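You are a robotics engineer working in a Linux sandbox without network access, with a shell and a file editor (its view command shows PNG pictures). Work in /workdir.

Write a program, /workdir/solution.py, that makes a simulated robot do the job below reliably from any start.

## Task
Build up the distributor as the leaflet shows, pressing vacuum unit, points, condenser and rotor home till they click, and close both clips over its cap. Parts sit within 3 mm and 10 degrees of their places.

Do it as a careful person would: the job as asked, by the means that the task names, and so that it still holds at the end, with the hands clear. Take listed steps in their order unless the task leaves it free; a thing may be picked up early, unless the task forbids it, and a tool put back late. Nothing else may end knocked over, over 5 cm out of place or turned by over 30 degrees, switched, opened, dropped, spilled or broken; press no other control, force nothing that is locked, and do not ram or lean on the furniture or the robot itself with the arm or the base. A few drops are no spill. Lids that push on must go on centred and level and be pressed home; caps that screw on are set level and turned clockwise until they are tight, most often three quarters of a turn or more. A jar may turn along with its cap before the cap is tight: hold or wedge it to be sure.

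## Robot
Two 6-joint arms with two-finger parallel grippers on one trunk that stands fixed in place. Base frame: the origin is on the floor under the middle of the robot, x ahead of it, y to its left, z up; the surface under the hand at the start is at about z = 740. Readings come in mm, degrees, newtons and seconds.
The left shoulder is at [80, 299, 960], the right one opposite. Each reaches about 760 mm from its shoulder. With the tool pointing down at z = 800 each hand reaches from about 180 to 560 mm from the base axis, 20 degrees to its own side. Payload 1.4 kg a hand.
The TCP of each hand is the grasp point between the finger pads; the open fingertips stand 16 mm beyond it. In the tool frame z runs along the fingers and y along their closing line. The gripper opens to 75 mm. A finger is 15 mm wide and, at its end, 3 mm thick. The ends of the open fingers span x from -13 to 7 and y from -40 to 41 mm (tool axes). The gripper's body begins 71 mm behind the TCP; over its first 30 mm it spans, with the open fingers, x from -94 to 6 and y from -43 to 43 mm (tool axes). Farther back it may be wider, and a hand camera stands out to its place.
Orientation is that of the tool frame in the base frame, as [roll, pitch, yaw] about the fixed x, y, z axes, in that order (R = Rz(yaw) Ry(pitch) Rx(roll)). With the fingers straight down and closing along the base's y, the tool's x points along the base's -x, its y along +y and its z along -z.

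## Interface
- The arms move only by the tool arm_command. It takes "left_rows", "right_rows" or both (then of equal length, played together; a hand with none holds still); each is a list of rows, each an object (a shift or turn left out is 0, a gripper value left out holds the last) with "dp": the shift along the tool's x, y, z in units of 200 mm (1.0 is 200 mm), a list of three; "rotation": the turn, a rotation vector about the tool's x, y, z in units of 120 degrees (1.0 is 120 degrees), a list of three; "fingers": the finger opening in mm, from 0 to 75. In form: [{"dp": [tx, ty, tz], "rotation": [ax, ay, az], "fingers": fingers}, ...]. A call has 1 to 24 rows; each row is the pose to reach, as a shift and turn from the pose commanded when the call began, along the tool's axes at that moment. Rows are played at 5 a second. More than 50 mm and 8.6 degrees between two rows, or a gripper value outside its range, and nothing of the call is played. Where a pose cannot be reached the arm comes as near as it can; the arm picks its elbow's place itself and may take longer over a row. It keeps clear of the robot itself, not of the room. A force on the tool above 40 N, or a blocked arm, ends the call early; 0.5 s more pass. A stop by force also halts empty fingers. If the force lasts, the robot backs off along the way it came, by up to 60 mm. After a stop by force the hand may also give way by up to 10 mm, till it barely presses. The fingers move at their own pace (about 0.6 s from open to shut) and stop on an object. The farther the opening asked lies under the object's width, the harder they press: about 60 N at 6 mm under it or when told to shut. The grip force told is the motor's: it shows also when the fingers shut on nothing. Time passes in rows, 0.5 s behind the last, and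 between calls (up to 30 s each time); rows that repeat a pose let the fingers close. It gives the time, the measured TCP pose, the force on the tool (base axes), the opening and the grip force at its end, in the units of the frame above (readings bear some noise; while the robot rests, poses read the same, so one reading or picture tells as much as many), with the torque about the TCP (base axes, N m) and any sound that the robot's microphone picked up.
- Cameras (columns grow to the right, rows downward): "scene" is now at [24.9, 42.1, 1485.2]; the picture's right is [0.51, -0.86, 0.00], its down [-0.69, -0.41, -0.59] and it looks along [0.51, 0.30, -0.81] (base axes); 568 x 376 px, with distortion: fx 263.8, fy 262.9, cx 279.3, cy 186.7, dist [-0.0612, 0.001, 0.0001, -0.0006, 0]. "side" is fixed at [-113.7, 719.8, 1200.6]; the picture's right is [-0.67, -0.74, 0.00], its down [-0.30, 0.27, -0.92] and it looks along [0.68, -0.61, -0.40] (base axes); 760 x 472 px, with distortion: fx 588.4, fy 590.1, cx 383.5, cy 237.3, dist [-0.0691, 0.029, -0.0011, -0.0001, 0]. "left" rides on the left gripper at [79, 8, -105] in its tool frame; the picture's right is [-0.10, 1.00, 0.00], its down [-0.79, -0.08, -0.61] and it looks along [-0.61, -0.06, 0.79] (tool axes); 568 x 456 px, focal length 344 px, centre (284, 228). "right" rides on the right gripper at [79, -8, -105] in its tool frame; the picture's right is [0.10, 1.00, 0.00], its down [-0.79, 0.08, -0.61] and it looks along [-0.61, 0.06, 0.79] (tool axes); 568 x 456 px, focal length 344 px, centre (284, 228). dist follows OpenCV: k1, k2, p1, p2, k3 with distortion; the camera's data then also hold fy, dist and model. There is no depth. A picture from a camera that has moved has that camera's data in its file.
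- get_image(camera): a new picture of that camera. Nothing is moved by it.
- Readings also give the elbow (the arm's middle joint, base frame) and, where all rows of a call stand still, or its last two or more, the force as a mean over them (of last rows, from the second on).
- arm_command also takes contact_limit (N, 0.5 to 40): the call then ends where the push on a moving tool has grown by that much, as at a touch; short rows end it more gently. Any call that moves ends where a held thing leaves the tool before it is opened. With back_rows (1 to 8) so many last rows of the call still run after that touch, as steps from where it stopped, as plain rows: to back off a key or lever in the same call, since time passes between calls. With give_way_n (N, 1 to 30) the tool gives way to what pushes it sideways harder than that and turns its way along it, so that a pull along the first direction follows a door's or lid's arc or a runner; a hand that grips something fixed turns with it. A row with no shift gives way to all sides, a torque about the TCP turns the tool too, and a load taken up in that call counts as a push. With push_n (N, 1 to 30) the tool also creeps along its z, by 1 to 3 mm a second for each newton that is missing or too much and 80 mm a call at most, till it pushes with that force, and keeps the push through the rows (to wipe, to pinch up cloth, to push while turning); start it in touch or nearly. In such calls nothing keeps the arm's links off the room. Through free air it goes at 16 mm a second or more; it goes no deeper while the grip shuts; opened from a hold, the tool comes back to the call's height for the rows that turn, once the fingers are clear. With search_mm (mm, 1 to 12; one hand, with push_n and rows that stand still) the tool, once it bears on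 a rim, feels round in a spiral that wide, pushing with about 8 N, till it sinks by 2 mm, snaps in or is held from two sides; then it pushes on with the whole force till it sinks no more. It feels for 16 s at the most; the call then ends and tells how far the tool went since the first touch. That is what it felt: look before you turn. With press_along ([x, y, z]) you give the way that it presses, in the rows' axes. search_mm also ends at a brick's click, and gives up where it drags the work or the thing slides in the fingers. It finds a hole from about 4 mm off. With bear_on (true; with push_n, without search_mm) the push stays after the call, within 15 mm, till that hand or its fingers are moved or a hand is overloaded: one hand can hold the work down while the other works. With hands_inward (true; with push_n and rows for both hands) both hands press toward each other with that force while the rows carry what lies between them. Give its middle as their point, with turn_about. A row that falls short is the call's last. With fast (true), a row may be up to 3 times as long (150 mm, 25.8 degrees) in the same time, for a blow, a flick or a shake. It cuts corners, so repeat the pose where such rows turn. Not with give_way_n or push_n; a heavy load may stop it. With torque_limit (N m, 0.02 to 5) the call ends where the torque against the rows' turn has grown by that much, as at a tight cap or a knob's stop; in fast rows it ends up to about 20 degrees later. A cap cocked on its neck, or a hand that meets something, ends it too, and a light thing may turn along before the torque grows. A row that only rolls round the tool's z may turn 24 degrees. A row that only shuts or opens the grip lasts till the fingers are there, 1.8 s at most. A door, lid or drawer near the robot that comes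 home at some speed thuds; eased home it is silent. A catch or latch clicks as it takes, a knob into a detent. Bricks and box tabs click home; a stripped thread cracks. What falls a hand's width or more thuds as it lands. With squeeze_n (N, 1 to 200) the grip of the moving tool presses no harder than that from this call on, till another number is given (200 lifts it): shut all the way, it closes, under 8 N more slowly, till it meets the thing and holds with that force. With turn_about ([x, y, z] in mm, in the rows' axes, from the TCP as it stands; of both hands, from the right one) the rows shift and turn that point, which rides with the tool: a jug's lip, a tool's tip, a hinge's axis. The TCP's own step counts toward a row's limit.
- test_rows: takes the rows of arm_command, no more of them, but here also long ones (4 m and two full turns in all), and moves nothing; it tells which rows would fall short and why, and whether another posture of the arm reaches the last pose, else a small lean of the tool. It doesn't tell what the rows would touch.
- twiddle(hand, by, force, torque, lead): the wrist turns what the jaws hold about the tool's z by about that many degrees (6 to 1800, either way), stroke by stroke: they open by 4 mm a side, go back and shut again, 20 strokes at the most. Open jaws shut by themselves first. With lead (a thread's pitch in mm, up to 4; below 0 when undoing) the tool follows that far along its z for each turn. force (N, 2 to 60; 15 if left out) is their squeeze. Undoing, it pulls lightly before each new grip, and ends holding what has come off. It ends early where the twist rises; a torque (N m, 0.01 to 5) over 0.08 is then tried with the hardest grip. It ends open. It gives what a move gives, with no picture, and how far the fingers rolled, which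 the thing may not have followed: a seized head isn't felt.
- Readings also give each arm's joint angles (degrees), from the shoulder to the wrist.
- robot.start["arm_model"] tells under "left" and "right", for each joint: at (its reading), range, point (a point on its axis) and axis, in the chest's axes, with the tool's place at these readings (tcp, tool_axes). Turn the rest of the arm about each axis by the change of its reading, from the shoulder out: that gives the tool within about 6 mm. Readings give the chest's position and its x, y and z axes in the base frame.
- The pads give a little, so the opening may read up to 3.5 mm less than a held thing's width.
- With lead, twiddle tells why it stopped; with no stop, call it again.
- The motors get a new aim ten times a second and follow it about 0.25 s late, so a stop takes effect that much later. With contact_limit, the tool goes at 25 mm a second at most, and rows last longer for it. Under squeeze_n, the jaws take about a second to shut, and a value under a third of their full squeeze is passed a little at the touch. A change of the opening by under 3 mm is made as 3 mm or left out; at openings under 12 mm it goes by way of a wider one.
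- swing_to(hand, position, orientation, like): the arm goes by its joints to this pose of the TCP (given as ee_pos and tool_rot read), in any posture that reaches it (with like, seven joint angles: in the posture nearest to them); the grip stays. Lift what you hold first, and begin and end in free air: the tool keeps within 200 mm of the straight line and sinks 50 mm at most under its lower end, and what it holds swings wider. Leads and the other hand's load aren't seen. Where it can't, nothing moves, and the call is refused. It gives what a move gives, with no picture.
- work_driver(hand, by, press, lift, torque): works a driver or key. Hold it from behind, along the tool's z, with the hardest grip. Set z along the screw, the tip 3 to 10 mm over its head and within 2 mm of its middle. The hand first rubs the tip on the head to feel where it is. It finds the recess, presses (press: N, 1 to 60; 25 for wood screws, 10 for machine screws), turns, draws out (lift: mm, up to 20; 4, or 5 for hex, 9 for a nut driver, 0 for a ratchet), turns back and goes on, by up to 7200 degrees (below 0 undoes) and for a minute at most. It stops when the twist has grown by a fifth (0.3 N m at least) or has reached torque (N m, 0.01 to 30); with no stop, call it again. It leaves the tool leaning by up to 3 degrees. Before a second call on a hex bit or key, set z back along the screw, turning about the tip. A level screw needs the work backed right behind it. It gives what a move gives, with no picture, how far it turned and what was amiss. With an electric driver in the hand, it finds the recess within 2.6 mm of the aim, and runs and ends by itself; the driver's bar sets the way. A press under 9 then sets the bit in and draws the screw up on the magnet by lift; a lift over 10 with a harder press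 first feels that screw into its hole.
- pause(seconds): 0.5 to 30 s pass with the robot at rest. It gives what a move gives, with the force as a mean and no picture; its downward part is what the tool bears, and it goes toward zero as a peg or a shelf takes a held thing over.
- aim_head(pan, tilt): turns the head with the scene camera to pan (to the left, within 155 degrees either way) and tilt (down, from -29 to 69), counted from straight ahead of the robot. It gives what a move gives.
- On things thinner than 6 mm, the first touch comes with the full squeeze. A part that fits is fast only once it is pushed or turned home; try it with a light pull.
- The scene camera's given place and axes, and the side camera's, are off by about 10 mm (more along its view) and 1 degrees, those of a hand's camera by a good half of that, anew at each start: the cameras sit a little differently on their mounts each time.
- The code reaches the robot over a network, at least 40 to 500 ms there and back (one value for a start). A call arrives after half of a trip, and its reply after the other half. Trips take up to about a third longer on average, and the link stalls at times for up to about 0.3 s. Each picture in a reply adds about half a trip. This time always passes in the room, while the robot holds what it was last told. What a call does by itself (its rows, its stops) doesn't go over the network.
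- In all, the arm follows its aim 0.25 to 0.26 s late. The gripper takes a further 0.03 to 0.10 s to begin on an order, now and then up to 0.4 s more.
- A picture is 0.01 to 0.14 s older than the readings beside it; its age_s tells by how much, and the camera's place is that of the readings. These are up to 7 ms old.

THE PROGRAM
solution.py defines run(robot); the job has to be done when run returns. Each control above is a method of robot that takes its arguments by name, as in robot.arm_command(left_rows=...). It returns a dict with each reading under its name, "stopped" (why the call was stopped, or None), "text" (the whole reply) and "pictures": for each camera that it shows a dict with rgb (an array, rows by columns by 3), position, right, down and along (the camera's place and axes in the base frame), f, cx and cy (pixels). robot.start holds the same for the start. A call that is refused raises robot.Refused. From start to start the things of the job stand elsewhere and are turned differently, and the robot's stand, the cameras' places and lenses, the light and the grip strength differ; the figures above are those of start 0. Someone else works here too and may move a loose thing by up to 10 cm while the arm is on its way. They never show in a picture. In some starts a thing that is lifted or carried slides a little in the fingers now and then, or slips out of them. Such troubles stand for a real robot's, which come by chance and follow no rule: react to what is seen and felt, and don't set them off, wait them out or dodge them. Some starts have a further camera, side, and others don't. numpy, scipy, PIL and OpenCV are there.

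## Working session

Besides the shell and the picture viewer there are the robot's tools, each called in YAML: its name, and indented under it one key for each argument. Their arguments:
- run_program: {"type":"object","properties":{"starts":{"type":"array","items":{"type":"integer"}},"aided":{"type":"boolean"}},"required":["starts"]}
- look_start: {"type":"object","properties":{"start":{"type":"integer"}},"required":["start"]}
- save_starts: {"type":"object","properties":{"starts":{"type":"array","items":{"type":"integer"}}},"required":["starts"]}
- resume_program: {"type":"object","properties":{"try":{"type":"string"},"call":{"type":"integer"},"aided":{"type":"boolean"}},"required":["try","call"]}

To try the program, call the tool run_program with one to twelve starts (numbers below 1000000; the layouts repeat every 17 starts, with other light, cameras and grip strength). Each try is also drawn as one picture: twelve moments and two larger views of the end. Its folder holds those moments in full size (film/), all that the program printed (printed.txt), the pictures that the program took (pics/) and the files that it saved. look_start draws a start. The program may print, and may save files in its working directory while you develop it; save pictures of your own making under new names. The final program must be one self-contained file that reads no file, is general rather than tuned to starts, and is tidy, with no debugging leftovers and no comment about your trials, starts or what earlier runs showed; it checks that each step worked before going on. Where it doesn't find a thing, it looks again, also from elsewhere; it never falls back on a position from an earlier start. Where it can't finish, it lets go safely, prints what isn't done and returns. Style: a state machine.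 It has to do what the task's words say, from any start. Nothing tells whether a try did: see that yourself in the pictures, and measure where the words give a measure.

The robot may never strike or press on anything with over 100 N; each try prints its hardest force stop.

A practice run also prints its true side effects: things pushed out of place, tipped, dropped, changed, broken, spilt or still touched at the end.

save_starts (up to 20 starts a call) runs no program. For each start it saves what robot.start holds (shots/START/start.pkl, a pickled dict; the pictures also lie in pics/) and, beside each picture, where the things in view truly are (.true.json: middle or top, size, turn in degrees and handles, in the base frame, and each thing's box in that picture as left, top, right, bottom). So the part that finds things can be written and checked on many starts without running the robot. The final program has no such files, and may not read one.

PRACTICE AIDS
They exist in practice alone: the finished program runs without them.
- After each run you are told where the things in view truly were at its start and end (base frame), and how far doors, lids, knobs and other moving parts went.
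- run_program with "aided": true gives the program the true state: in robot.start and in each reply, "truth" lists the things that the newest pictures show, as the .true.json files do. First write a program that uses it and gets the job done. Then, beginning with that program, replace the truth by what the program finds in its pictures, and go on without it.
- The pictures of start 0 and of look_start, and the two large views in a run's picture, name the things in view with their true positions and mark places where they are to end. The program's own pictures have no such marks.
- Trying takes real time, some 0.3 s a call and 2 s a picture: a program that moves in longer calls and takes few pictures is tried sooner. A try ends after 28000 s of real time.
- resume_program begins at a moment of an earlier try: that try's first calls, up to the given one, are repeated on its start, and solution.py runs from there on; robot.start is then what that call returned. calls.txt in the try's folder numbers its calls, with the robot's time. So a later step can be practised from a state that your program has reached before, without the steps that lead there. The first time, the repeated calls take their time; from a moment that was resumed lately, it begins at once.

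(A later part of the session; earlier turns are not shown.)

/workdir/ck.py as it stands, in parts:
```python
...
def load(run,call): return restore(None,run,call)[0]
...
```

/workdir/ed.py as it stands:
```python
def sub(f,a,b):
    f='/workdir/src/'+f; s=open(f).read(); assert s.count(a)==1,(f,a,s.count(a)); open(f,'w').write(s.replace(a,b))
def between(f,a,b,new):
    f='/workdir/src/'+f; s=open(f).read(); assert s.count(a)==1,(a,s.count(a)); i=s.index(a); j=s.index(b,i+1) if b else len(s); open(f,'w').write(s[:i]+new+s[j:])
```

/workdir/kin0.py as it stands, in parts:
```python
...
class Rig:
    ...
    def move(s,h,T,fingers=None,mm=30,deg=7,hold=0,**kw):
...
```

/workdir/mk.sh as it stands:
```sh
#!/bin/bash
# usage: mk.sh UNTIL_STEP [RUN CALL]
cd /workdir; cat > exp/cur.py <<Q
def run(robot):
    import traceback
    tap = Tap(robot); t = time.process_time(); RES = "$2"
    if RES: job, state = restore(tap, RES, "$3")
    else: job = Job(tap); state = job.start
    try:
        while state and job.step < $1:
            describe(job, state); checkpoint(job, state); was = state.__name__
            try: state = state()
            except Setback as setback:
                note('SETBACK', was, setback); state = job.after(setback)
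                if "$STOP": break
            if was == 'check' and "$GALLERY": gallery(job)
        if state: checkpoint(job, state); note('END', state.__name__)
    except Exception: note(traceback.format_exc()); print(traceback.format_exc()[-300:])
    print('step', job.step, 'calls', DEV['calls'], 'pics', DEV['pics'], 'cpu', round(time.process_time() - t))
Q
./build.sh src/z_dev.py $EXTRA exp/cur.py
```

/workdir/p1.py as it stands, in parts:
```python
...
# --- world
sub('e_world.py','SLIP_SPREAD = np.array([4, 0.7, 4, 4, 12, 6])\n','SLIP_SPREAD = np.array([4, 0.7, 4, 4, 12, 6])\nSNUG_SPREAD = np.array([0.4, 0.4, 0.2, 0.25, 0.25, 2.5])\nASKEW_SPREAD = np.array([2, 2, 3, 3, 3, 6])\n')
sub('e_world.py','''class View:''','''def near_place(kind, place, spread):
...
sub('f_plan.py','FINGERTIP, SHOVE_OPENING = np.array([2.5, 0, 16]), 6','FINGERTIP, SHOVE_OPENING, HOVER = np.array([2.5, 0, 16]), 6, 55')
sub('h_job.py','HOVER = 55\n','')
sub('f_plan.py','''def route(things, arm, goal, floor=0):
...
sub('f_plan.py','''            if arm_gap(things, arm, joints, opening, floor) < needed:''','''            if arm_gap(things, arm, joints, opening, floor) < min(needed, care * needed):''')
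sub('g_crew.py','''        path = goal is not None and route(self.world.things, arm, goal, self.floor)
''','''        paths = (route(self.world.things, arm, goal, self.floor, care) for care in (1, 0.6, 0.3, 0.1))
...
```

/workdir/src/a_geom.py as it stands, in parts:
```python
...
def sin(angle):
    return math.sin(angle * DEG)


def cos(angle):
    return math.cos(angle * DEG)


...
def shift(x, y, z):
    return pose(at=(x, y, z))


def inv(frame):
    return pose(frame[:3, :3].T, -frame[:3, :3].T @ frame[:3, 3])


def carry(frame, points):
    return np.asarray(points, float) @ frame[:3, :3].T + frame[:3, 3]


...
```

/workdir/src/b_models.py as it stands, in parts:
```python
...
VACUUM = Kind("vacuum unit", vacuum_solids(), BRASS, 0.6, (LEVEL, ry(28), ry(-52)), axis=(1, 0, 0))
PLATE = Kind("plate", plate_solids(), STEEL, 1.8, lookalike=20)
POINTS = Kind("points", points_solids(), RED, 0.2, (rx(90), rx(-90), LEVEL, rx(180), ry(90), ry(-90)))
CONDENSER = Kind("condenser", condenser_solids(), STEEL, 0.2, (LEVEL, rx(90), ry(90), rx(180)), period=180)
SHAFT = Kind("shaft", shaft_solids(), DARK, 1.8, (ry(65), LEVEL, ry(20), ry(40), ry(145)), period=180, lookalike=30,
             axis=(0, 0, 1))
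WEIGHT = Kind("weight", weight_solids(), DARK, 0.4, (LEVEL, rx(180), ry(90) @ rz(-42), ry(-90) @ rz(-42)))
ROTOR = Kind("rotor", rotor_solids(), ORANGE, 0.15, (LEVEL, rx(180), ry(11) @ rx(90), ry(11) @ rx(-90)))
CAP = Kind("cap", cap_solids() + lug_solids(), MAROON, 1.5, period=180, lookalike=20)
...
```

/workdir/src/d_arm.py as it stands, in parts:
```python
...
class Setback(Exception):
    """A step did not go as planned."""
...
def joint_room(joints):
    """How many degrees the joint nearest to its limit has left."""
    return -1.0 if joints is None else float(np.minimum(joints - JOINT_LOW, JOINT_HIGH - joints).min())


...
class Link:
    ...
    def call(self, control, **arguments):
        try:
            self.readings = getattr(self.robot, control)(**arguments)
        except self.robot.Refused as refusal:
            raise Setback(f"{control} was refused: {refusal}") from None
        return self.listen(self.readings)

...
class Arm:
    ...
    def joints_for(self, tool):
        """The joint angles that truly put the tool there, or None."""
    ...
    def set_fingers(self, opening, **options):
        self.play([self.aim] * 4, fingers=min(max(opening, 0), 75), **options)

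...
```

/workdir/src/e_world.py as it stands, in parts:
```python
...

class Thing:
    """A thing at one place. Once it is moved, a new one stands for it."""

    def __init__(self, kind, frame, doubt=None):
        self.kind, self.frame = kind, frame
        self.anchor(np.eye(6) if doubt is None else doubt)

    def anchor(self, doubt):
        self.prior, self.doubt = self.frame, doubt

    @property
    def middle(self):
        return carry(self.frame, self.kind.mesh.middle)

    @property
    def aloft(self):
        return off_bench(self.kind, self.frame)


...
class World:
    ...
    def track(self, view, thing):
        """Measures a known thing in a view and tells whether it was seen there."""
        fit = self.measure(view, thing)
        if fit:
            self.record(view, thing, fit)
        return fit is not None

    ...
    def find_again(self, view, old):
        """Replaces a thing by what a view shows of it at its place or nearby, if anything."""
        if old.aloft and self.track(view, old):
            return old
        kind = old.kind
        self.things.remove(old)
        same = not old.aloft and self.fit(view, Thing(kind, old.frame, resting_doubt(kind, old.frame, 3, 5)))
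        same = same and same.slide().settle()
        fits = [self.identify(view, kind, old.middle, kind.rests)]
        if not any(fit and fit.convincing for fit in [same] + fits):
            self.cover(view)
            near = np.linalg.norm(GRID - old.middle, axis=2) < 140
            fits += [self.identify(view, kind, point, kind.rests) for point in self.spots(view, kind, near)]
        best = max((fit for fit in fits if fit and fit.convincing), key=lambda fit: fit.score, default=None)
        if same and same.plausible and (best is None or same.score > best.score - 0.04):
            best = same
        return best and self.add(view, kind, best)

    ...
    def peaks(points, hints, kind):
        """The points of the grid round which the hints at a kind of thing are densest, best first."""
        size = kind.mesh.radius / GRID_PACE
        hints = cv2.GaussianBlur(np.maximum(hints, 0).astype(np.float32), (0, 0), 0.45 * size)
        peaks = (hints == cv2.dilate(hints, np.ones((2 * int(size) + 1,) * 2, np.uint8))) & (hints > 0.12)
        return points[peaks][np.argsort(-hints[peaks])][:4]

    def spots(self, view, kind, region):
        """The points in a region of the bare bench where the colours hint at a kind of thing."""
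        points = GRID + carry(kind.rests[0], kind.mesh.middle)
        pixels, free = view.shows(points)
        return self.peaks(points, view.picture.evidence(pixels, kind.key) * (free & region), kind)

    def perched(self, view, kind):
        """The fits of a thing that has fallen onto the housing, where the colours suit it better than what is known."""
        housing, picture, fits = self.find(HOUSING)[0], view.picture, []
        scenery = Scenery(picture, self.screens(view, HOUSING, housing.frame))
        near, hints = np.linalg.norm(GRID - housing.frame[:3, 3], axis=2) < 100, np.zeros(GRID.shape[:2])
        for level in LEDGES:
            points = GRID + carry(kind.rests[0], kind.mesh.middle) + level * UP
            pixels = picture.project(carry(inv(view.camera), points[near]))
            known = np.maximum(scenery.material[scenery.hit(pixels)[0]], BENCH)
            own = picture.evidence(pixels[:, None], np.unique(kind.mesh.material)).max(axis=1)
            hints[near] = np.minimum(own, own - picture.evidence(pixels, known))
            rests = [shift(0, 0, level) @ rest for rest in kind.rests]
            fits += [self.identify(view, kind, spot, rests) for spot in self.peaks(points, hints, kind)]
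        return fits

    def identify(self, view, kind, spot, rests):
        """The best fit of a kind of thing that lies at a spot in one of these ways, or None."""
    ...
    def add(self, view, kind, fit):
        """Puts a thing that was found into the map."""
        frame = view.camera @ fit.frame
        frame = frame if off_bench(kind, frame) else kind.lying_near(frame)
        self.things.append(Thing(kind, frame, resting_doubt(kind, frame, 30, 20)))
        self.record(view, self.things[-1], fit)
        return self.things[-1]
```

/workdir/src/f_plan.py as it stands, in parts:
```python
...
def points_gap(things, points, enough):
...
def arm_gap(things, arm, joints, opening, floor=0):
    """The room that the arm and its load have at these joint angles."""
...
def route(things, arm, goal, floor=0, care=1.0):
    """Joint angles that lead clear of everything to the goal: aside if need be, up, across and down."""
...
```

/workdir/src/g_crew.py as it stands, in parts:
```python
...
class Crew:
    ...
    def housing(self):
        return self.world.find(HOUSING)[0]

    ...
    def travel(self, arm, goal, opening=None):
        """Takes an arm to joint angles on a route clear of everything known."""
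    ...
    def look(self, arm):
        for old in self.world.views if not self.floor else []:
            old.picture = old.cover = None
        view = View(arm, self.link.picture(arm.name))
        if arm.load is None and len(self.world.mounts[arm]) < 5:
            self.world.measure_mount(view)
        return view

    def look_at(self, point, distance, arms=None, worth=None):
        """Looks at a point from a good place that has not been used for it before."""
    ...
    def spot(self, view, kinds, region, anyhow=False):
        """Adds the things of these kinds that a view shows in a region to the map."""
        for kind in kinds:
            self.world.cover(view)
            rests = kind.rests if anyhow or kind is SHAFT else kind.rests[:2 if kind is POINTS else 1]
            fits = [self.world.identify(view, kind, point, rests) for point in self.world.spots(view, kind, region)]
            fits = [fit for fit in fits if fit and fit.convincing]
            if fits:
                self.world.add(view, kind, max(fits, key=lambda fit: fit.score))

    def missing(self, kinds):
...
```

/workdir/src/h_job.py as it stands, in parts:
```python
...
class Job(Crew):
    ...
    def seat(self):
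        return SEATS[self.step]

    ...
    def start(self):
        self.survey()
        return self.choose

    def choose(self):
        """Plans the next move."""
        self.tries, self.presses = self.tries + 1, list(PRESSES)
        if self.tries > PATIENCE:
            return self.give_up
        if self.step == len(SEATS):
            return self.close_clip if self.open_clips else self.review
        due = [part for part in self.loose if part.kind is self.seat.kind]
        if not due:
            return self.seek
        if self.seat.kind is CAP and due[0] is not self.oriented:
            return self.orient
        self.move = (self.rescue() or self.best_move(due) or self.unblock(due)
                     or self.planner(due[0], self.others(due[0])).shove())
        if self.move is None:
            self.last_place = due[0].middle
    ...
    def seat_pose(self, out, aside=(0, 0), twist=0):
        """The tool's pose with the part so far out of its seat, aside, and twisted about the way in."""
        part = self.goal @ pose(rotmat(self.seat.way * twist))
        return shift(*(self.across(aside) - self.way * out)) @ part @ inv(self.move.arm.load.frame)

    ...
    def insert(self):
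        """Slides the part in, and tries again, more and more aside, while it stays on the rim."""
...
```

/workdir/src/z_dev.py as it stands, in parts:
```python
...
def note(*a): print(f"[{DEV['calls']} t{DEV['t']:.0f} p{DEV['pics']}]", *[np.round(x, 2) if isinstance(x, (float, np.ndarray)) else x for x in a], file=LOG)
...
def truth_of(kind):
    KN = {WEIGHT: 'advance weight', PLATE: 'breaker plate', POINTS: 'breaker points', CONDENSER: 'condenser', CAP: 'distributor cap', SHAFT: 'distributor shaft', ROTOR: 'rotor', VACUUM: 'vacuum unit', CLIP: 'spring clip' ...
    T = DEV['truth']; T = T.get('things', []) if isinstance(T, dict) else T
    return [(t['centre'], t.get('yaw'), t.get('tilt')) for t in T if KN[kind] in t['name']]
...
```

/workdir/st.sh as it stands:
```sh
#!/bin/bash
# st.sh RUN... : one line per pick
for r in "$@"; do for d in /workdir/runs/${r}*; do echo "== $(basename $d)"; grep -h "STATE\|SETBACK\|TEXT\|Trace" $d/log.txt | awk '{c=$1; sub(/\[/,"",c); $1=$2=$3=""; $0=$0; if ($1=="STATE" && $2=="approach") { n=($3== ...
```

```bash
cd /workdir && cat > /tmp/e.py <<'E'
import sys; sys.path.insert(0,'/workdir')
from ed import *
sub('e_world.py','''            fits += [self.identify(view, kind, spot, rests) for spot in self.peaks(points, hints, kind)]
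        return fits
''','''            fits += [self.identify(view, kind, spot, rests) for spot in self.peaks(points, hints, kind)]
        return [fit for fit in fits if fit and points_gap(self.things, carry(view.camera @ fit.frame, kind.cloud), 9) < 5]
''')
sub('e_world.py','''            fits += [self.identify(view, kind, point, kind.rests) for point in self.spots(view, kind, near)]
        best = max((fit for fit in fits if fit and fit.convincing), key=lambda fit: fit.score, default=None)
''','''            fits += [self.identify(view, kind, point, kind.rests) for point in self.spots(view, kind, near)]
        best = best_of(fits)
''')
sub('e_world.py','''class Thing:
''','''def best_of(fits):
    return max((fit for fit in fits if fit and fit.convincing), key=lambda fit: fit.score, default=None)


class Thing:
''')
sub('e_world.py','''        if not any(fit and fit.convincing for fit in [same] + fits):
''','''        if not best_of([same] + fits):
''')
sub('g_crew.py','''            fits = [self.world.identify(view, kind, point, rests) for point in self.world.spots(view, kind, region)]
            fits = [fit for fit in fits if fit and fit.convincing]
            if fits:
                self.world.add(view, kind, max(fits, key=lambda fit: fit.score))
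''','''            fit = best_of(self.world.identify(view, kind, point, rests) for point in self.world.spots(view, kind, region))
            if fit:
                self.world.add(view, kind, fit)
''')
sub('h_job.py','''                return self.choose
        self.tries += 6
        raise Setback(f"the {kind.name} was not found")
''','''                return self.choose
        return self.seek_aloft

    def seek_aloft(self):
        """Searches the housing, and what is built on it, for the part that is due."""
        kind = self.seat.kind
        for distance in (200, 250) * 3:
            view = self.look_at(carry(self.housing.frame, (0, 0, 70)), distance + kind.mesh.radius)
            if view:
                self.world.track(view, self.housing)
                fit = best_of(self.world.perched(view, kind))
                if fit:
                    self.world.add(view, kind, fit)
                    return self.choose
        self.tries += 6
        raise Setback(f"the {kind.name} was not found")
''')
E
python /tmp/e.py; cat > exp/drop2.py <<'E'
import random
DROPS = collections.Counter({VACUUM: 1, PLATE: 1, ROTOR: 1, CONDENSER: 1, POINTS: 1, WEIGHT: 2, SHAFT: 1, CAP: 1})
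_line_up = Job.line_up
def line_up(s):
    arm, kind = s.move.arm, s.part.kind
    rnd = random.Random(int(abs(s.housing.frame[0, 3]) * 1e4) + s.step)
    if DROPS[kind] > 0 and not s.docked and rnd.random() < 0.45 and (kind, s.step) not in DROPS:
        for _ in range(200):
            a, r = rnd.uniform(0, 360), rnd.uniform(0, 70)
            T = shift(r * cos(a), r * sin(a), rnd.uniform(0, 30) + 50 * (kind is VACUUM)) @ s.seat_pose(s.seat.mouth + 24)
            q = arm.joints_for(T)
            if joint_room(q) > 3 and arm_gap(s.world.things, arm, q, arm.opening + 15) > 8 and route(s.world.things, arm, q):
                DROPS[kind] -= 1; DROPS[kind, s.step] = 1; s.travel(arm, q); at = carry(inv(s.housing.frame) @ arm.tool, arm.load.middle)
                arm.set_fingers(arm.opening + 15); s.tries = 0; s.link.call('pause', seconds=1.5); s.look(arm)
                note('  DROPPED', kind.name, at, 'truth', truth_of(kind), 'housing', s.housing.frame[:3, 3]); raise Setback('practice drop')
    return _line_up(s)
line_up.__name__ = 'line_up'; Job.line_up = line_up
E
EXTRA=exp/drop2.py ./mk.sh 11; OMP_NUM_THREADS=1 python sim.py 0 2>&1 | tail -3
```

```text
0 43s shaf:L-6/-5> vacu:L20/24(2) plat:L10/10(0) poin:L27/-39> poin:L-0/0(0) cond:L0/0(0) shaf:L18/-50(6) shaf:L10/10(1) weig:L20/20(3) weig:L24/24*r3> weig:L20/20(3) roto:L0/0(3) cap:L-10/-10(3)
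```

run_program:
  starts: [112,113,114,115,116,117]
  aided: true

```text
start 112: the program ran to its end; ended at 1547 s after 506 calls; force stops 0; side effects: none; picture: runs/053_start112/film.png
truly, at the start (base frame, mm): breaker plate middle [559.0, 441.0, 749.0], turned 165.0 degrees; distributor shaft middle [457.0, -134.0, 762.0], turned 163.0 degrees; advance weight middle [518.0, 189.0, 744.0], turned 113.0 degrees; advance weight middle [414.0, 85.0, 744.0], turned 102.0 degrees; distributor cap middle [602.0, -257.0, 790.0], turned 15.0 degrees; vacuum unit middle [341.0, 195.0, 763.0], turned -92.0 degrees; breaker points middle [574.0, 325.0, 747.0], turned -82.0 degrees; condenser middle [526.0, 255.0, 748.0], turned 32.0 degrees; rotor middle [341.0, 129.0, 749.0], turned 150.0 degrees; right spring clip middle [513.0, -6.0, 812.0], turned to 75.0 degrees (shut 0.0, open 75.0); left spring clip middle [513.0, 157.0, 812.0], turned to 75.0 degrees (shut 0.0, open 75.0); jerky middle [408.0, 630.0, 750.0], turned 0.0 degrees
truly, at the end (base frame, mm): breaker plate middle [509.0, 76.0, 823.0], turned -90.0 degrees; distributor shaft middle [457.0, -134.0, 762.0], turned 163.0 degrees; advance weight middle [518.0, 189.0, 744.0], turned 113.0 degrees; advance weight middle [414.0, 85.0, 744.0], turned 102.0 degrees; distributor cap middle [602.0, -257.0, 790.0], turned 15.0 degrees; vacuum unit middle [451.0, 75.0, 794.0], turned -90.0 degrees; breaker points middle [513.0, 102.0, 826.0], turned -91.0 degrees; condenser middle [396.0, 194.0, 748.0], turned -100.0 degrees; rotor middle [341.0, 129.0, 749.0], turned 150.0 degrees; brass thrust washer middle [398.0, -535.0, 744.0], turned -90.0 degrees; zinc anode middle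 [398.0, -610.0, 747.0], turned -90.0 degrees; jerky middle [408.0, 630.0, 750.0], turned 0.0 degrees; new propeller middle [523.0, -600.0, 757.0], turned -90.0 degrees; left spring clip middle [513.0, 157.0, 812.0], turned to 75.0 degrees (shut 0.0, open 75.0)
truly, parts that move: right spring clip turns from 0 (shut) to 75 (open) degrees: 75 at the start, 75 to 75 on the way, 75 at the end; left spring clip turns from 0 (shut) to 75 (open) degrees: 75 at the start, 75 to 75 on the way, 75 at the end; green gift box inner wall turns from 90 (shut) to 0 (open) degrees: -0 at the start, -0 to -0 on the way, -0 at the end; green gift box wall top turns from 90 (shut) to 0 (open) degrees: -0 at the start, -0 to -0 on the way, -0 at the end; green gift box front wall turns from 90 (shut) to 0 (open) degrees: -0 at the start, -0 to -0 on the way, -0 at the end
Setback: the plate is not between the fingers
Setback: practice drop
Setback: no way was found to seat the condenser
Setback: no way was found to seat the condenser
Setback: the condenser is no longer where it was
Setback: the condenser was not found
Setback: the condenser does not click
Not done: condenser, shaft, weight, weight, rotor, cap, clip, clip
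step 3 calls 506 pics 136 cpu 358

start 113: the program ran to its end; ended at 1319 s after 518 calls; force stops 1, the hardest at 40 N; side effects: none; picture: runs/053_start113/film.png
truly, at the start (base frame, mm): breaker plate middle [397.0, 152.0, 749.0], turned 83.0 degrees; distributor shaft middle [570.0, 137.0, 780.0], turned -180.0 degrees; advance weight middle [484.0, 26.0, 744.0], turned -133.0 degrees; advance weight middle [341.0, -31.0, 744.0], turned -91.0 degrees; distributor cap middle [538.0, -102.0, 790.0], turned -77.0 degrees; vacuum unit middle [401.0, 251.0, 763.0], turned -114.0 degrees; breaker points middle [515.0, 494.0, 747.0], turned -66.0 degrees; condenser middle [440.0, 357.0, 748.0], turned -89.0 degrees; rotor middle [363.0, 52.0, 749.0], turned -9.0 degrees; brass thrust washer middle [398.0, -385.0, 744.0], turned -90.0 degrees; zinc anode middle [398.0, -460.0, 747.0], turned -90.0 degrees; left spring clip middle [513.0, 306.0, 812.0], turned to 75.0 degrees (shut 0.0, open 75.0); right spring clip middle [513.0, 144.0, 812.0], turned to 75.0 degrees (shut 0.0, open 75.0); new propeller middle [523.0, -450.0, 757.0], turned -90.0 degrees
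truly, at the end (base frame, mm): breaker plate middle [509.0, 225.0, 823.0], turned -89.0 degrees; distributor shaft middle [582.0, 153.0, 763.0], turned -169.0 degrees; advance weight middle [484.0, 26.0, 744.0], turned -133.0 degrees; advance weight middle [341.0, -31.0, 744.0], turned -91.0 degrees; distributor cap middle [538.0, -102.0, 790.0], turned -77.0 degrees; vacuum unit middle [451.0, 225.0, 794.0], turned -90.0 degrees; breaker points middle [486.0, 224.0, 827.0], turned 142.0 degrees; condenser middle [440.0, 357.0, 748.0], turned -89.0 degrees; rotor middle [363.0, 52.0, 749.0], turned -9.0 degrees; zinc anode middle [398.0, -460.0, 747.0], turned -90.0 degrees; brass thrust washer middle [398.0, -385.0, 744.0], turned -90.0 degrees; left spring clip middle [513.0, 306.0, 812.0], turned to 75.0 degrees (shut 0.0, open 75.0); new propeller middle [523.0, -450.0, 757.0], turned -90.0 degrees
truly, parts that move: left spring clip turns from 0 (shut) to 75 (open) degrees: 75 at the start, 75 to 75 on the way, 75 at the end; right spring clip turns from 0 (shut) to 75 (open) degrees: 75 at the start, 75 to 75 on the way, 75 at the end; green gift box inner wall turns from 90 (shut) to 0 (open) degrees: -0 at the start, -0 to -0 on the way, -0 at the end
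Setback: practice drop
Setback: practice drop
Setback: the fingers did not close on the plate as they should
Setback: the fingers did not close on the plate as they should
Setback: the left arm was stopped: stopped in row 1 (left hand): the force on the tool passed its limit at 40 N (the readings are from after the stop); the commanded pose is now the measured one
Setback: the plate is no longer where it was
Setback: the shaft is no longer where it was
Setback: practice drop
Setback: the points is no longer where it was
Setback: the points is no longer where it was
Setback: no way was found to seat the points
Setback: the points is no longer where it was
Setback: no way was found to seat the points
Setback: the fingers did not close on the points as they should
Setback: the fingers did not close on the points as they should
Setback: the points is no longer where it was
Not done: points, condenser, shaft, weight, weight, rotor, cap, clip, clip
step 2 calls 518 pics 175 cpu 261

start 114: the program ran to its end; ended at 2305 s after 770 calls; force stops 0; side effects: none; picture: runs/053_start114/film.png
truly, at the start (base frame, mm): breaker plate middle [269.0, 271.0, 749.0], turned -72.0 degrees; distributor shaft middle [279.0, 2.0, 762.0], turned 102.0 degrees; advance weight middle [287.0, -241.0, 744.0], turned 92.0 degrees; advance weight middle [305.0, -155.0, 744.0], turned 91.0 degrees; distributor cap middle [474.0, -291.0, 790.0], turned 168.0 degrees; vacuum unit middle [304.0, 149.0, 763.0], turned -118.0 degrees; breaker points middle [545.0, -34.0, 747.0], turned -167.0 degrees; condenser middle [553.0, 244.0, 748.0], turned 167.0 degrees; rotor middle [499.0, -49.0, 749.0], turned 125.0 degrees; right spring clip middle [413.0, -106.0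, 812.0], turned to 75.0 degrees (shut 0.0, open 75.0); left spring clip middle [413.0, 57.0, 812.0], turned to 75.0 degrees (shut 0.0, open 75.0); distributor leaflet middle [672.0, -15.0, 873.0], turned -90.0 degrees
truly, at the end (base frame, mm): breaker plate middle [409.0, -25.0, 823.0], turned -90.0 degrees; distributor shaft middle [421.0, 169.0, 762.0], turned 150.0 degrees; advance weight middle [287.0, -241.0, 744.0], turned 92.0 degrees; advance weight middle [305.0, -155.0, 744.0], turned 91.0 degrees; distributor cap middle [474.0, -291.0, 790.0], turned 168.0 degrees; vacuum unit middle [352.0, -25.0, 794.0], turned -90.0 degrees; breaker points middle [413.0, 1.0, 826.0], turned -90.0 degrees; condenser middle [446.0, -27.0, 830.0], turned 88.0 degrees; rotor middle [499.0, -49.0, 749.0], turned 125.0 degrees; jerky middle [308.0, 530.0, 750.0], turned 0.0 degrees; brass thrust washer middle [298.0, -635.0, 744.0], turned -90.0 degrees; smoked cheese middle [463.0, 530.0, 751.0], turned 0.0 degrees; green gift box inner wall middle [373.0, 644.0, 741.0], turned to -0.0 degrees (shut 90.0, open 0.0); green gift box left front ear middle [260.0, 704.0, 741.0], turned to -0.0 degrees (shut 90.0, open 0.0); zinc anode middle [298.0, -710.0, 747.0], turned -90.0 degrees; right spring clip middle [413.0, -106.0, 812.0], turned to 75.0 degrees (shut 0.0, open 75.0)
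truly, parts that move: right spring clip turns from 0 (shut) to 75 (open) degrees: 75 at the start, 75 to 75 on the way, 75 at the end; left spring clip turns from 0 (shut) to 75 (open) degrees: 75 at the start, 75 to 75 on the way, 75 at the end; green gift box inner wall turns from 90 (shut) to 0 (open) degrees: -0 at the start, -0 to -0 on the way, -0 at the end; green gift box wall top turns from 90 (shut) to 0 (open) degrees: -0 at the start, -0 to -0 on the way, -0 at the end; green gift box front wall turns from 90 (shut) to 0 (open) degrees: -0 at the start, -0 to -0 on the way, -0 at the end; green gift box left front ear turns from 90 (shut) to 0 (open) degrees: -0 at the start, -0 to -0 on the way, -0 at the end
Setback: practice drop
Setback: the plate is no longer where it was
Setback: practice drop
Setback: practice drop
Setback: no way was found to seat the condenser
Setback: no way was found to seat the condenser
Setback: no way was found to seat the condenser
Setback: no way was found to seat the condenser
Setback: no way was found to seat the condenser
Setback: no way was found to seat the condenser
Setback: no way was found to seat the condenser
Setback: no way was found to seat the condenser
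Not done: condenser, shaft, weight, weight, rotor, cap, clip, clip
step 3 calls 770 pics 241 cpu 609

start 115: the program ran to its end; ended at 1909 s after 798 calls; force stops 0; side effects: distributor rotor on the floor; picture: runs/053_start115/film.png
truly, at the start (base frame, mm): breaker plate middle [545.0, 322.0, 749.0], turned 30.0 degrees; distributor shaft middle [407.0, -120.0, 762.0], turned 155.0 degrees; advance weight middle [519.0, -211.0, 744.0], turned -27.0 degrees; advance weight middle [544.0, 154.0, 744.0], turned -102.0 degrees; distributor cap middle [326.0, 33.0, 790.0], turned -175.0 degrees; vacuum unit middle [334.0, 169.0, 763.0], turned -80.0 degrees; breaker points middle [531.0, -4.0, 747.0], turned 124.0 degrees; condenser middle [378.0, 389.0, 748.0], turned 130.0 degrees; rotor middle [446.0, -291.0, 749.0], turned 40.0 degrees; left spring clip middle [463.0, 157.0, 812.0], turned to 75.0 degrees (shut 0.0, open 75.0); brass thrust washer middle [348.0, -535.0, 744.0], turned -90.0 degrees; right spring clip middle [463.0, -6.0, 812.0], turned to 75.0 degrees (shut 0.0, open 75.0); zinc anode middle [348.0, -610.0, 747.0], turned -90.0 degrees; new propeller middle [473.0, -600.0, 757.0], turned -90.0 degrees
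truly, at the end (base frame, mm): breaker plate middle [459.0, 75.0, 823.0], turned -90.0 degrees; distributor shaft middle [463.0, 75.0, 821.0], turned 94.0 degrees; advance weight middle [475.0, 62.0, 850.0], turned -89.0 degrees; advance weight middle [451.0, 88.0, 851.0], turned 94.0 degrees; distributor cap middle [295.0, -228.0, 790.0], turned -175.0 degrees; vacuum unit middle [401.0, 75.0, 794.0], turned -90.0 degrees; breaker points middle [463.0, 101.0, 826.0], turned -91.0 degrees; condenser middle [463.0, 49.0, 826.0], turned 89.0 degrees; rotor middle [-276.0, -323.0, 9.0], turned -51.0 degrees; brass thrust washer middle [348.0, -535.0, 744.0], turned -90.0 degrees; zinc anode middle [348.0, -610.0, 747.0], turned -90.0 degrees; jerky middle [358.0, 630.0, 750.0], turned 0.0 degrees; new propeller middle [473.0, -600.0, 757.0], turned -90.0 degrees; left spring clip middle [463.0, 157.0, 812.0], turned to 75.0 degrees (shut 0.0, open 75.0); smoked cheese middle [513.0, 630.0, 751.0], turned 0.0 degrees
truly, parts that move: left spring clip turns from 0 (shut) to 75 (open) degrees: 75 at the start, 75 to 75 on the way, 75 at the end; right spring clip turns from 0 (shut) to 75 (open) degrees: 75 at the start, 75 to 75 on the way, 75 at the end; green gift box inner wall turns from 90 (shut) to 0 (open) degrees: -0 at the start, -0 to -0 on the way, -0 at the end; green gift box wall top turns from 90 (shut) to 0 (open) degrees: -0 at the start, -0 to -0 on the way, -0 at the end
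Setback: practice drop
Setback: the right arm cannot reach a pose
Setback: practice drop
Setback: the fingers do not get round the weight
Setback: the fingers did not close on the weight as they should
Setback: the weight is no longer where it was
Setback: the fingers do not get round the weight
Setback: practice drop
Setback: the rotor was not found
Setback: the rotor was not found
Setback: the rotor was not found
Not done: rotor, cap, clip, clip
step 8 calls 798 pics 196 cpu 147

start 116: the program ran to its end; ended at 3943 s after 1866 calls; force stops 0; side effects: none; picture: runs/053_start116/film.png
truly, at the start (base frame, mm): breaker plate middle [658.0, -102.0, 749.0], turned 12.0 degrees; distributor shaft middle [287.0, -315.0, 762.0], turned 87.0 degrees; advance weight middle [238.0, -456.0, 744.0], turned 16.0 degrees; advance weight middle [336.0, -708.0, 744.0], turned 58.0 degrees; distributor cap middle [356.0, -520.0, 790.0], turned 125.0 degrees; vacuum unit middle [438.0, -144.0, 763.0], turned -126.0 degrees; breaker points middle [416.0, -64.0, 747.0], turned 172.0 degrees; condenser middle [542.0, -173.0, 748.0], turned -67.0 degrees; rotor middle [565.0, -247.0, 749.0], turned -54.0 degrees; right spring clip middle [429.0, -367.0, 812.0], turned to 75.0 degrees (shut 0.0, open 75.0); left spring clip middle [544.0, -252.0, 812.0], turned to 75.0 degrees (shut 0.0, open 75.0)
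truly, at the end (base frame, mm): breaker plate middle [658.0, -102.0, 749.0], turned 12.0 degrees; distributor shaft middle [287.0, -315.0, 762.0], turned 87.0 degrees; advance weight middle [238.0, -456.0, 744.0], turned 16.0 degrees; advance weight middle [336.0, -708.0, 744.0], turned 58.0 degrees; distributor cap middle [356.0, -520.0, 790.0], turned 125.0 degrees; vacuum unit middle [344.0, -207.0, 763.0], turned -126.0 degrees; breaker points middle [416.0, -64.0, 747.0], turned 172.0 degrees; condenser middle [542.0, -173.0, 748.0], turned -67.0 degrees; rotor middle [565.0, -247.0, 749.0], turned -54.0 degrees; right spring clip middle [429.0, -367.0, 812.0], turned to 75.0 degrees (shut 0.0, open 75.0); brass thrust washer middle [-26.0, -660.0, 744.0], turned -135.0 degrees; left spring clip middle [544.0, -252.0, 812.0], turned to 75.0 degrees (shut 0.0, open 75.0)
truly, parts that move: right spring clip turns from 0 (shut) to 75 (open) degrees: 75 at the start, 75 to 75 on the way, 75 at the end; left spring clip turns from 0 (shut) to 75 (open) degrees: 75 at the start, 75 to 75 on the way, 75 at the end
Setback: the vacuum unit does not go in
Setback: the vacuum unit does not go in
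Setback: the vacuum unit does not go in
Setback: the vacuum unit does not go in
Setback: the vacuum unit does not click
Setback: the vacuum unit does not go in
Setback: the vacuum unit does not go in
Setback: the vacuum unit does not go in
Setback: the vacuum unit does not go in
Not done: vacuum unit, plate, points, condenser, shaft, weight, weight, rotor, cap, clip, clip
step 0 calls 1866 pics 249 cpu 130

start 117: the program ran to its end; ended at 1192 s after 477 calls; force stops 0; side effects: none; picture: runs/053_start117/film.png
truly, at the start (base frame, mm): breaker plate middle [413.0, 510.0, 749.0], turned 29.0 degrees; distributor shaft middle [399.0, 50.0, 762.0], turned 161.0 degrees; advance weight middle [491.0, -8.0, 744.0], turned 160.0 degrees; advance weight middle [329.0, -85.0, 744.0], turned 110.0 degrees; distributor cap middle [558.0, -204.0, 790.0], turned 17.0 degrees; vacuum unit middle [380.0, 178.0, 763.0], turned -104.0 degrees; breaker points middle [571.0, 235.0, 747.0], turned -50.0 degrees; condenser middle [452.0, 367.0, 748.0], turned -106.0 degrees; rotor middle [571.0, -101.0, 749.0], turned 42.0 degrees; left spring clip middle [513.0, 207.0, 812.0], turned to 75.0 degrees (shut 0.0, open 75.0); right spring clip middle [513.0, 44.0, 812.0], turned to 75.0 degrees (shut 0.0, open 75.0)
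truly, at the end (base frame, mm): breaker plate middle [509.0, 126.0, 823.0], turned -87.0 degrees; distributor shaft middle [659.0, 340.0, 762.0], turned 5.0 degrees; advance weight middle [491.0, -8.0, 744.0], turned 160.0 degrees; advance weight middle [329.0, -85.0, 744.0], turned 110.0 degrees; distributor cap middle [558.0, -204.0, 790.0], turned 17.0 degrees; vacuum unit middle [451.0, 125.0, 794.0], turned -90.0 degrees; breaker points middle [512.0, 152.0, 826.0], turned -88.0 degrees; condenser middle [514.0, 100.0, 826.0], turned 92.0 degrees; rotor middle [571.0, -101.0, 749.0], turned 42.0 degrees; brass thrust washer middle [398.0, -485.0, 744.0], turned -90.0 degrees; zinc anode middle [398.0, -560.0, 747.0], turned -90.0 degrees; jerky middle [408.0, 680.0, 750.0], turned 0.0 degrees; left spring clip middle [513.0, 207.0, 812.0], turned to 75.0 degrees (shut 0.0, open 75.0); new propeller middle [523.0, -550.0, 757.0], turned -90.0 degrees
truly, parts that move: left spring clip turns from 0 (shut) to 75 (open) degrees: 75 at the start, 75 to 75 on the way, 75 at the end; right spring clip turns from 0 (shut) to 75 (open) degrees: 75 at the start, 75 to 75 on the way, 75 at the end; green gift box inner wall turns from 90 (shut) to 0 (open) degrees: -0 at the start, -0 to -0 on the way, -0 at the end; green gift box wall top turns from 90 (shut) to 0 (open) degrees: -0 at the start, -0 to -0 on the way, -0 at the end; green gift box front wall turns from 90 (shut) to 0 (open) degrees: -0 at the start, -0 to -0 on the way, -0 at the end; green gift box right front ear turns from 90 (shut) to 0 (open) degrees: -0 at the start, -0 to -0 on the way, -0 at the end; green gift box left front ear turns from 90 (shut) to 0 (open) degrees: -0 at the start, -0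 to -0 on the way, -0 at the end
Setback: practice drop
Setback: the plate is not between the fingers
Setback: the fingers did not close on the plate as they should
Setback: practice drop
Setback: the shaft was not found
Setback: the shaft was not found
Setback: the shaft was not found
Not done: shaft, weight, weight, rotor, cap, clip, clip
step 4 calls 477 pics 128 cpu 162
```

```bash
cd /workdir && ./st.sh 053; grep -h DROPPED runs/053*/log.txt | sed 's/  */ /g'
```

```text
== 053_start112
start 
28 vacuum l 22/24:insert press * 
64 plate l 0/0:<70:  the plate is not between the fingers> 
72 plate l 0/0:
74 plate l 0/0:insert bed_in 
107 points l 27/-39:set_down 
129 points l 9/9:
131 points l 9/9:insert press * 
166 condenser l 18/19:THUD <183:  practice drop> seek seek_aloft 
233 condenser l 49/49:<236:  no way was found to seat the condenser> seek 
242 condenser r -33/-33:
248 condenser l 41/41:<254:  no way was found to seat the condenser> seek seek_aloft 
306 condenser l -46/48:<310:  the condenser is no longer where it was> seek seek_aloft <363:  the condenser was not found> seek seek_aloft 
411 condenser l -19/-26:set_down 
428 condenser l -9/-9:insert press STOP STOP STOP shift_grip <494:  the condenser does not click> set_down give_up 
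== 053_start113
start 
31 vacuum l 25/24:<49:  practice drop> seek 
53 vacuum l 25/24:insert press STOP insert press STOP * 
98 plate l 0/0:<116:  practice drop> seek 
141 plate l 23/23:<151:  the fingers did not close on the plate as they should> 
153 plate l 23/23:
155 plate l -29/-29:<165:  the fingers did not close on the plate as they should> STOP <166:  the left arm was stopped: stopped in row 1 (left hand): the force on the tool passed its limit at 40 N (the readings are from after the stop); the commanded pose is now the measured one> 
168 plate l -28/28:<171:  the plate is no longer where it was> seek 
175 shaft l 25/-5:<178:  the shaft is no longer where it was> 
179 plate l 48/48:set_down 
200 plate l 0/0:insert bed_in 
231 points l 27/-39:set_down 
252 points l 0/0:<268:  practice drop> seek seek_aloft 
302 points l 29/-30:<306:  the points is no longer where it was> seek seek_aloft 
338 points l 39/23:<341:  the points is no longer where it was> seek seek_aloft <380:  no way was found to seat the points> seek seek_aloft 
412 points l 14/-39:<416:  the points is no longer where it was> seek seek_aloft 
455 points l 12/-4:<457:  no way was found to seat the points> seek seek_aloft 
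489 points l -6/48:<498:  the fingers did not close on the points as they should> 
500 points l -15/39:
502 points l -6/48:<512:  the fingers did not close on the points as they should> 
514 points l -33/22:<516:  the points is no longer where it was> give_up 
== 053_start114
start 
34 shaft l 16/15:set_down 
53 vacuum l 18/18:insert press * 
87 plate l 10/10:<106:  practice drop> seek seek_aloft 
150 plate r 6/10:<155:  the plate is no longer where it was> seek seek_aloft 
199 plate r -3/0:insert bed_in 
222 points l 36/36:set_down 
247 points l -18/48:set_down 
265 points r 0/0:<284:  practice drop> seek seek_aloft 
330 points l 22/-30:set_down 
349 points l 9/9:insert press * 
380 condenser l 18/18:<398:  practice drop> seek seek_aloft <449:  no way was found to seat the condenser> seek seek_aloft <498:  no way was found to seat the condenser> seek seek_aloft <545:  no way was found to seat the condenser> seek seek_aloft <591:  no way was found to seat the condenser> seek seek_aloft <641:  no way was found to seat the condenser> seek seek_aloft <681:  no way was found to seat the condenser> seek seek_aloft <725:  no way was found to seat the condenser> seek seek_aloft <769:  no way was found to seat the condenser> give_up 
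== 053_start115
start 
40 weight l 10/10:set_down 
62 cap r 0/0:set_down 
86 vacuum l 24/24:insert press * 
123 plate l 10/10:<141:  practice drop> seek seek_aloft 
181 plate l 14/10:insert bed_in 
209 points r 27/27:set_down 
231 points l 27/-39:set_down 
256 points l 0/0:insert press * 
286 condenser l 9/9:insert press * 
317 shaft r 15/-50:
322 shaft r 25/-40:insert bed_in <353:  the right arm cannot reach a pose> 
354 shaft l 0/0:insert bed_in 
385 shaft l 10/10:insert bed_in 
414 weight l 0/0:insert bed_in 
443 weight r 0/0:set_down 
467 weight l 0/0:<489:  practice drop> seek 
493 weight l -14/-14:<502:  the fingers do not get round the weight> 
504 weight l 33/33:<515:  the fingers did not close on the weight as they should> 
517 weight r 24/24:<523:  the weight is no longer where it was> seek 
527 weight l 45/45:<540:  the fingers do not get round the weight> 
542 weight l 45/45:set_down 
562 weight l 20/20:insert bed_in 
594 rotor r -20/-20:THUD <614:  practice drop> seek seek_aloft <672:  the rotor was not found> seek seek_aloft <730:  the rotor was not found> seek seek_aloft <797:  the rotor was not found> give_up 
== 053_start116
start 
37 vacuum r 25/24:insert press insert <308:  the vacuum unit does not go in> set_down 
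317 vacuum r 0/0:insert <469:  the vacuum unit does not go in> set_down 
478 vacuum r 0/0:
480 vacuum r 0/0:insert press insert <724:  the vacuum unit does not go in> set_down 
732 vacuum r -36/-36:
734 vacuum r -3/-36:insert <879:  the vacuum unit does not go in> set_down 
887 vacuum r 24/24:
890 vacuum r 24/24:insert press STOP shift_grip <948:  the vacuum unit does not click> set_down 
958 vacuum r -30/-30:
961 vacuum r 0/0:insert <1111:  the vacuum unit does not go in> set_down 
1119 vacuum r -36/-36:insert press insert press insert press insert press insert <1450:  the vacuum unit does not go in> set_down 
1458 vacuum r 24/24:insert press insert <1693:  the vacuum unit does not go in> set_down 
1702 vacuum r 0/0:
1704 vacuum r 49/48:insert <1856:  the vacuum unit does not go in> set_down give_up 
== 053_start117
start 
31 shaft l 26/25:
35 vacuum l 23/24:set_down 
55 shaft l 25/25:set_down 
76 vacuum l 24/24:<92:  practice drop> seek 
96 vacuum r 31/30:insert press * 
131 plate l 10/10:<139:  the plate is not between the fingers> 
141 plate l 10/10:
143 plate l 10/10:<153:  the fingers did not close on the plate as they should> 
155 plate l 10/10:insert bed_in 
188 points l 9/9:set_down 
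208 points r 27/-39:set_down 
231 points l 0/0:
237 points l 0/0:insert press * 
271 condenser l 9/9:insert press * 
304 shaft l 45/-20:THUD <319:  practice drop> seek seek_aloft <367:  the shaft was not found> seek seek_aloft <418:  the shaft was not found> seek seek_aloft <475:  the shaft was not found> give_up 
[183 t455 p42] DROPPED condenser [-26.35 -57.42 138.62] truth [([486.0, 19.0, 756.0], -100.0, 0)] housing [503.87 74.69 739.99]
[49 t123 p15] DROPPED vacuum unit [-141.29 49.23 105.88] truth [([373.0, 261.0, 763.0], -81.0, 90)] housing [521.01 223.54 740. ]
[116 t274 p29] DROPPED plate [-30.79 26.21 141.79] truth [([624.0, 141.0, 749.0], -58.0, 0)] housing [521.01 223.54 740. ]
[268 t621 p68] DROPPED points [-22.47 -17.7 143.16] truth [([490.0, 228.0, 829.0], 151.0, 171)] housing [521.02 223.54 740. ]
[106 t267 p26] DROPPED plate [-18.78 6.75 126.74] truth [([409.0, -25.0, 823.0], -90.0, 0)] housing [419.85 -29.77 739.99]
[284 t692 p76] DROPPED points [ -2.31 14.01 120.7 ] truth [([414.0, 9.0, 829.0], -90.0, 72)] housing [419.85 -29.77 740. ]
[398 t958 p105] DROPPED condenser [ 30.82 -8.04 144.14] truth [([446.0, -27.0, 830.0], 88.0, 22)] housing [419.85 -29.77 740. ]
[141 t345 p33] DROPPED plate [-14. -4.7 119.95] truth [([459.0, 76.0, 823.0], -88.0, 0)] housing [469.62 81.46 739.99]
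[489 t1135 p112] DROPPED weight [ 0.98 -21.32 163.99] truth [([534.0, -34.0, 744.0], -124.0, 0), ([452.0, 89.0, 850.0], 90.0, 0)] housing [469.62 81.46 739.99]
[614 t1431 p136] DROPPED rotor [ -7.15 -15.46 175.56] truth [([-276.0, -323.0, 9.0], -51.0, 0)] housing [469.62 81.46 739.99]
[92 t233 p23] DROPPED vacuum unit [-119.66 6.32 118.69] truth [([394.0, 118.0, 763.0], -82.0, 90)] housing [502.22 127.05 740.01]
[319 t741 p68] DROPPED shaft [ -7.79 -3.85 170.11] truth [([674.0, 339.0, 763.0], 10.0, 66)] housing [502.22 127.05 740. ]
```

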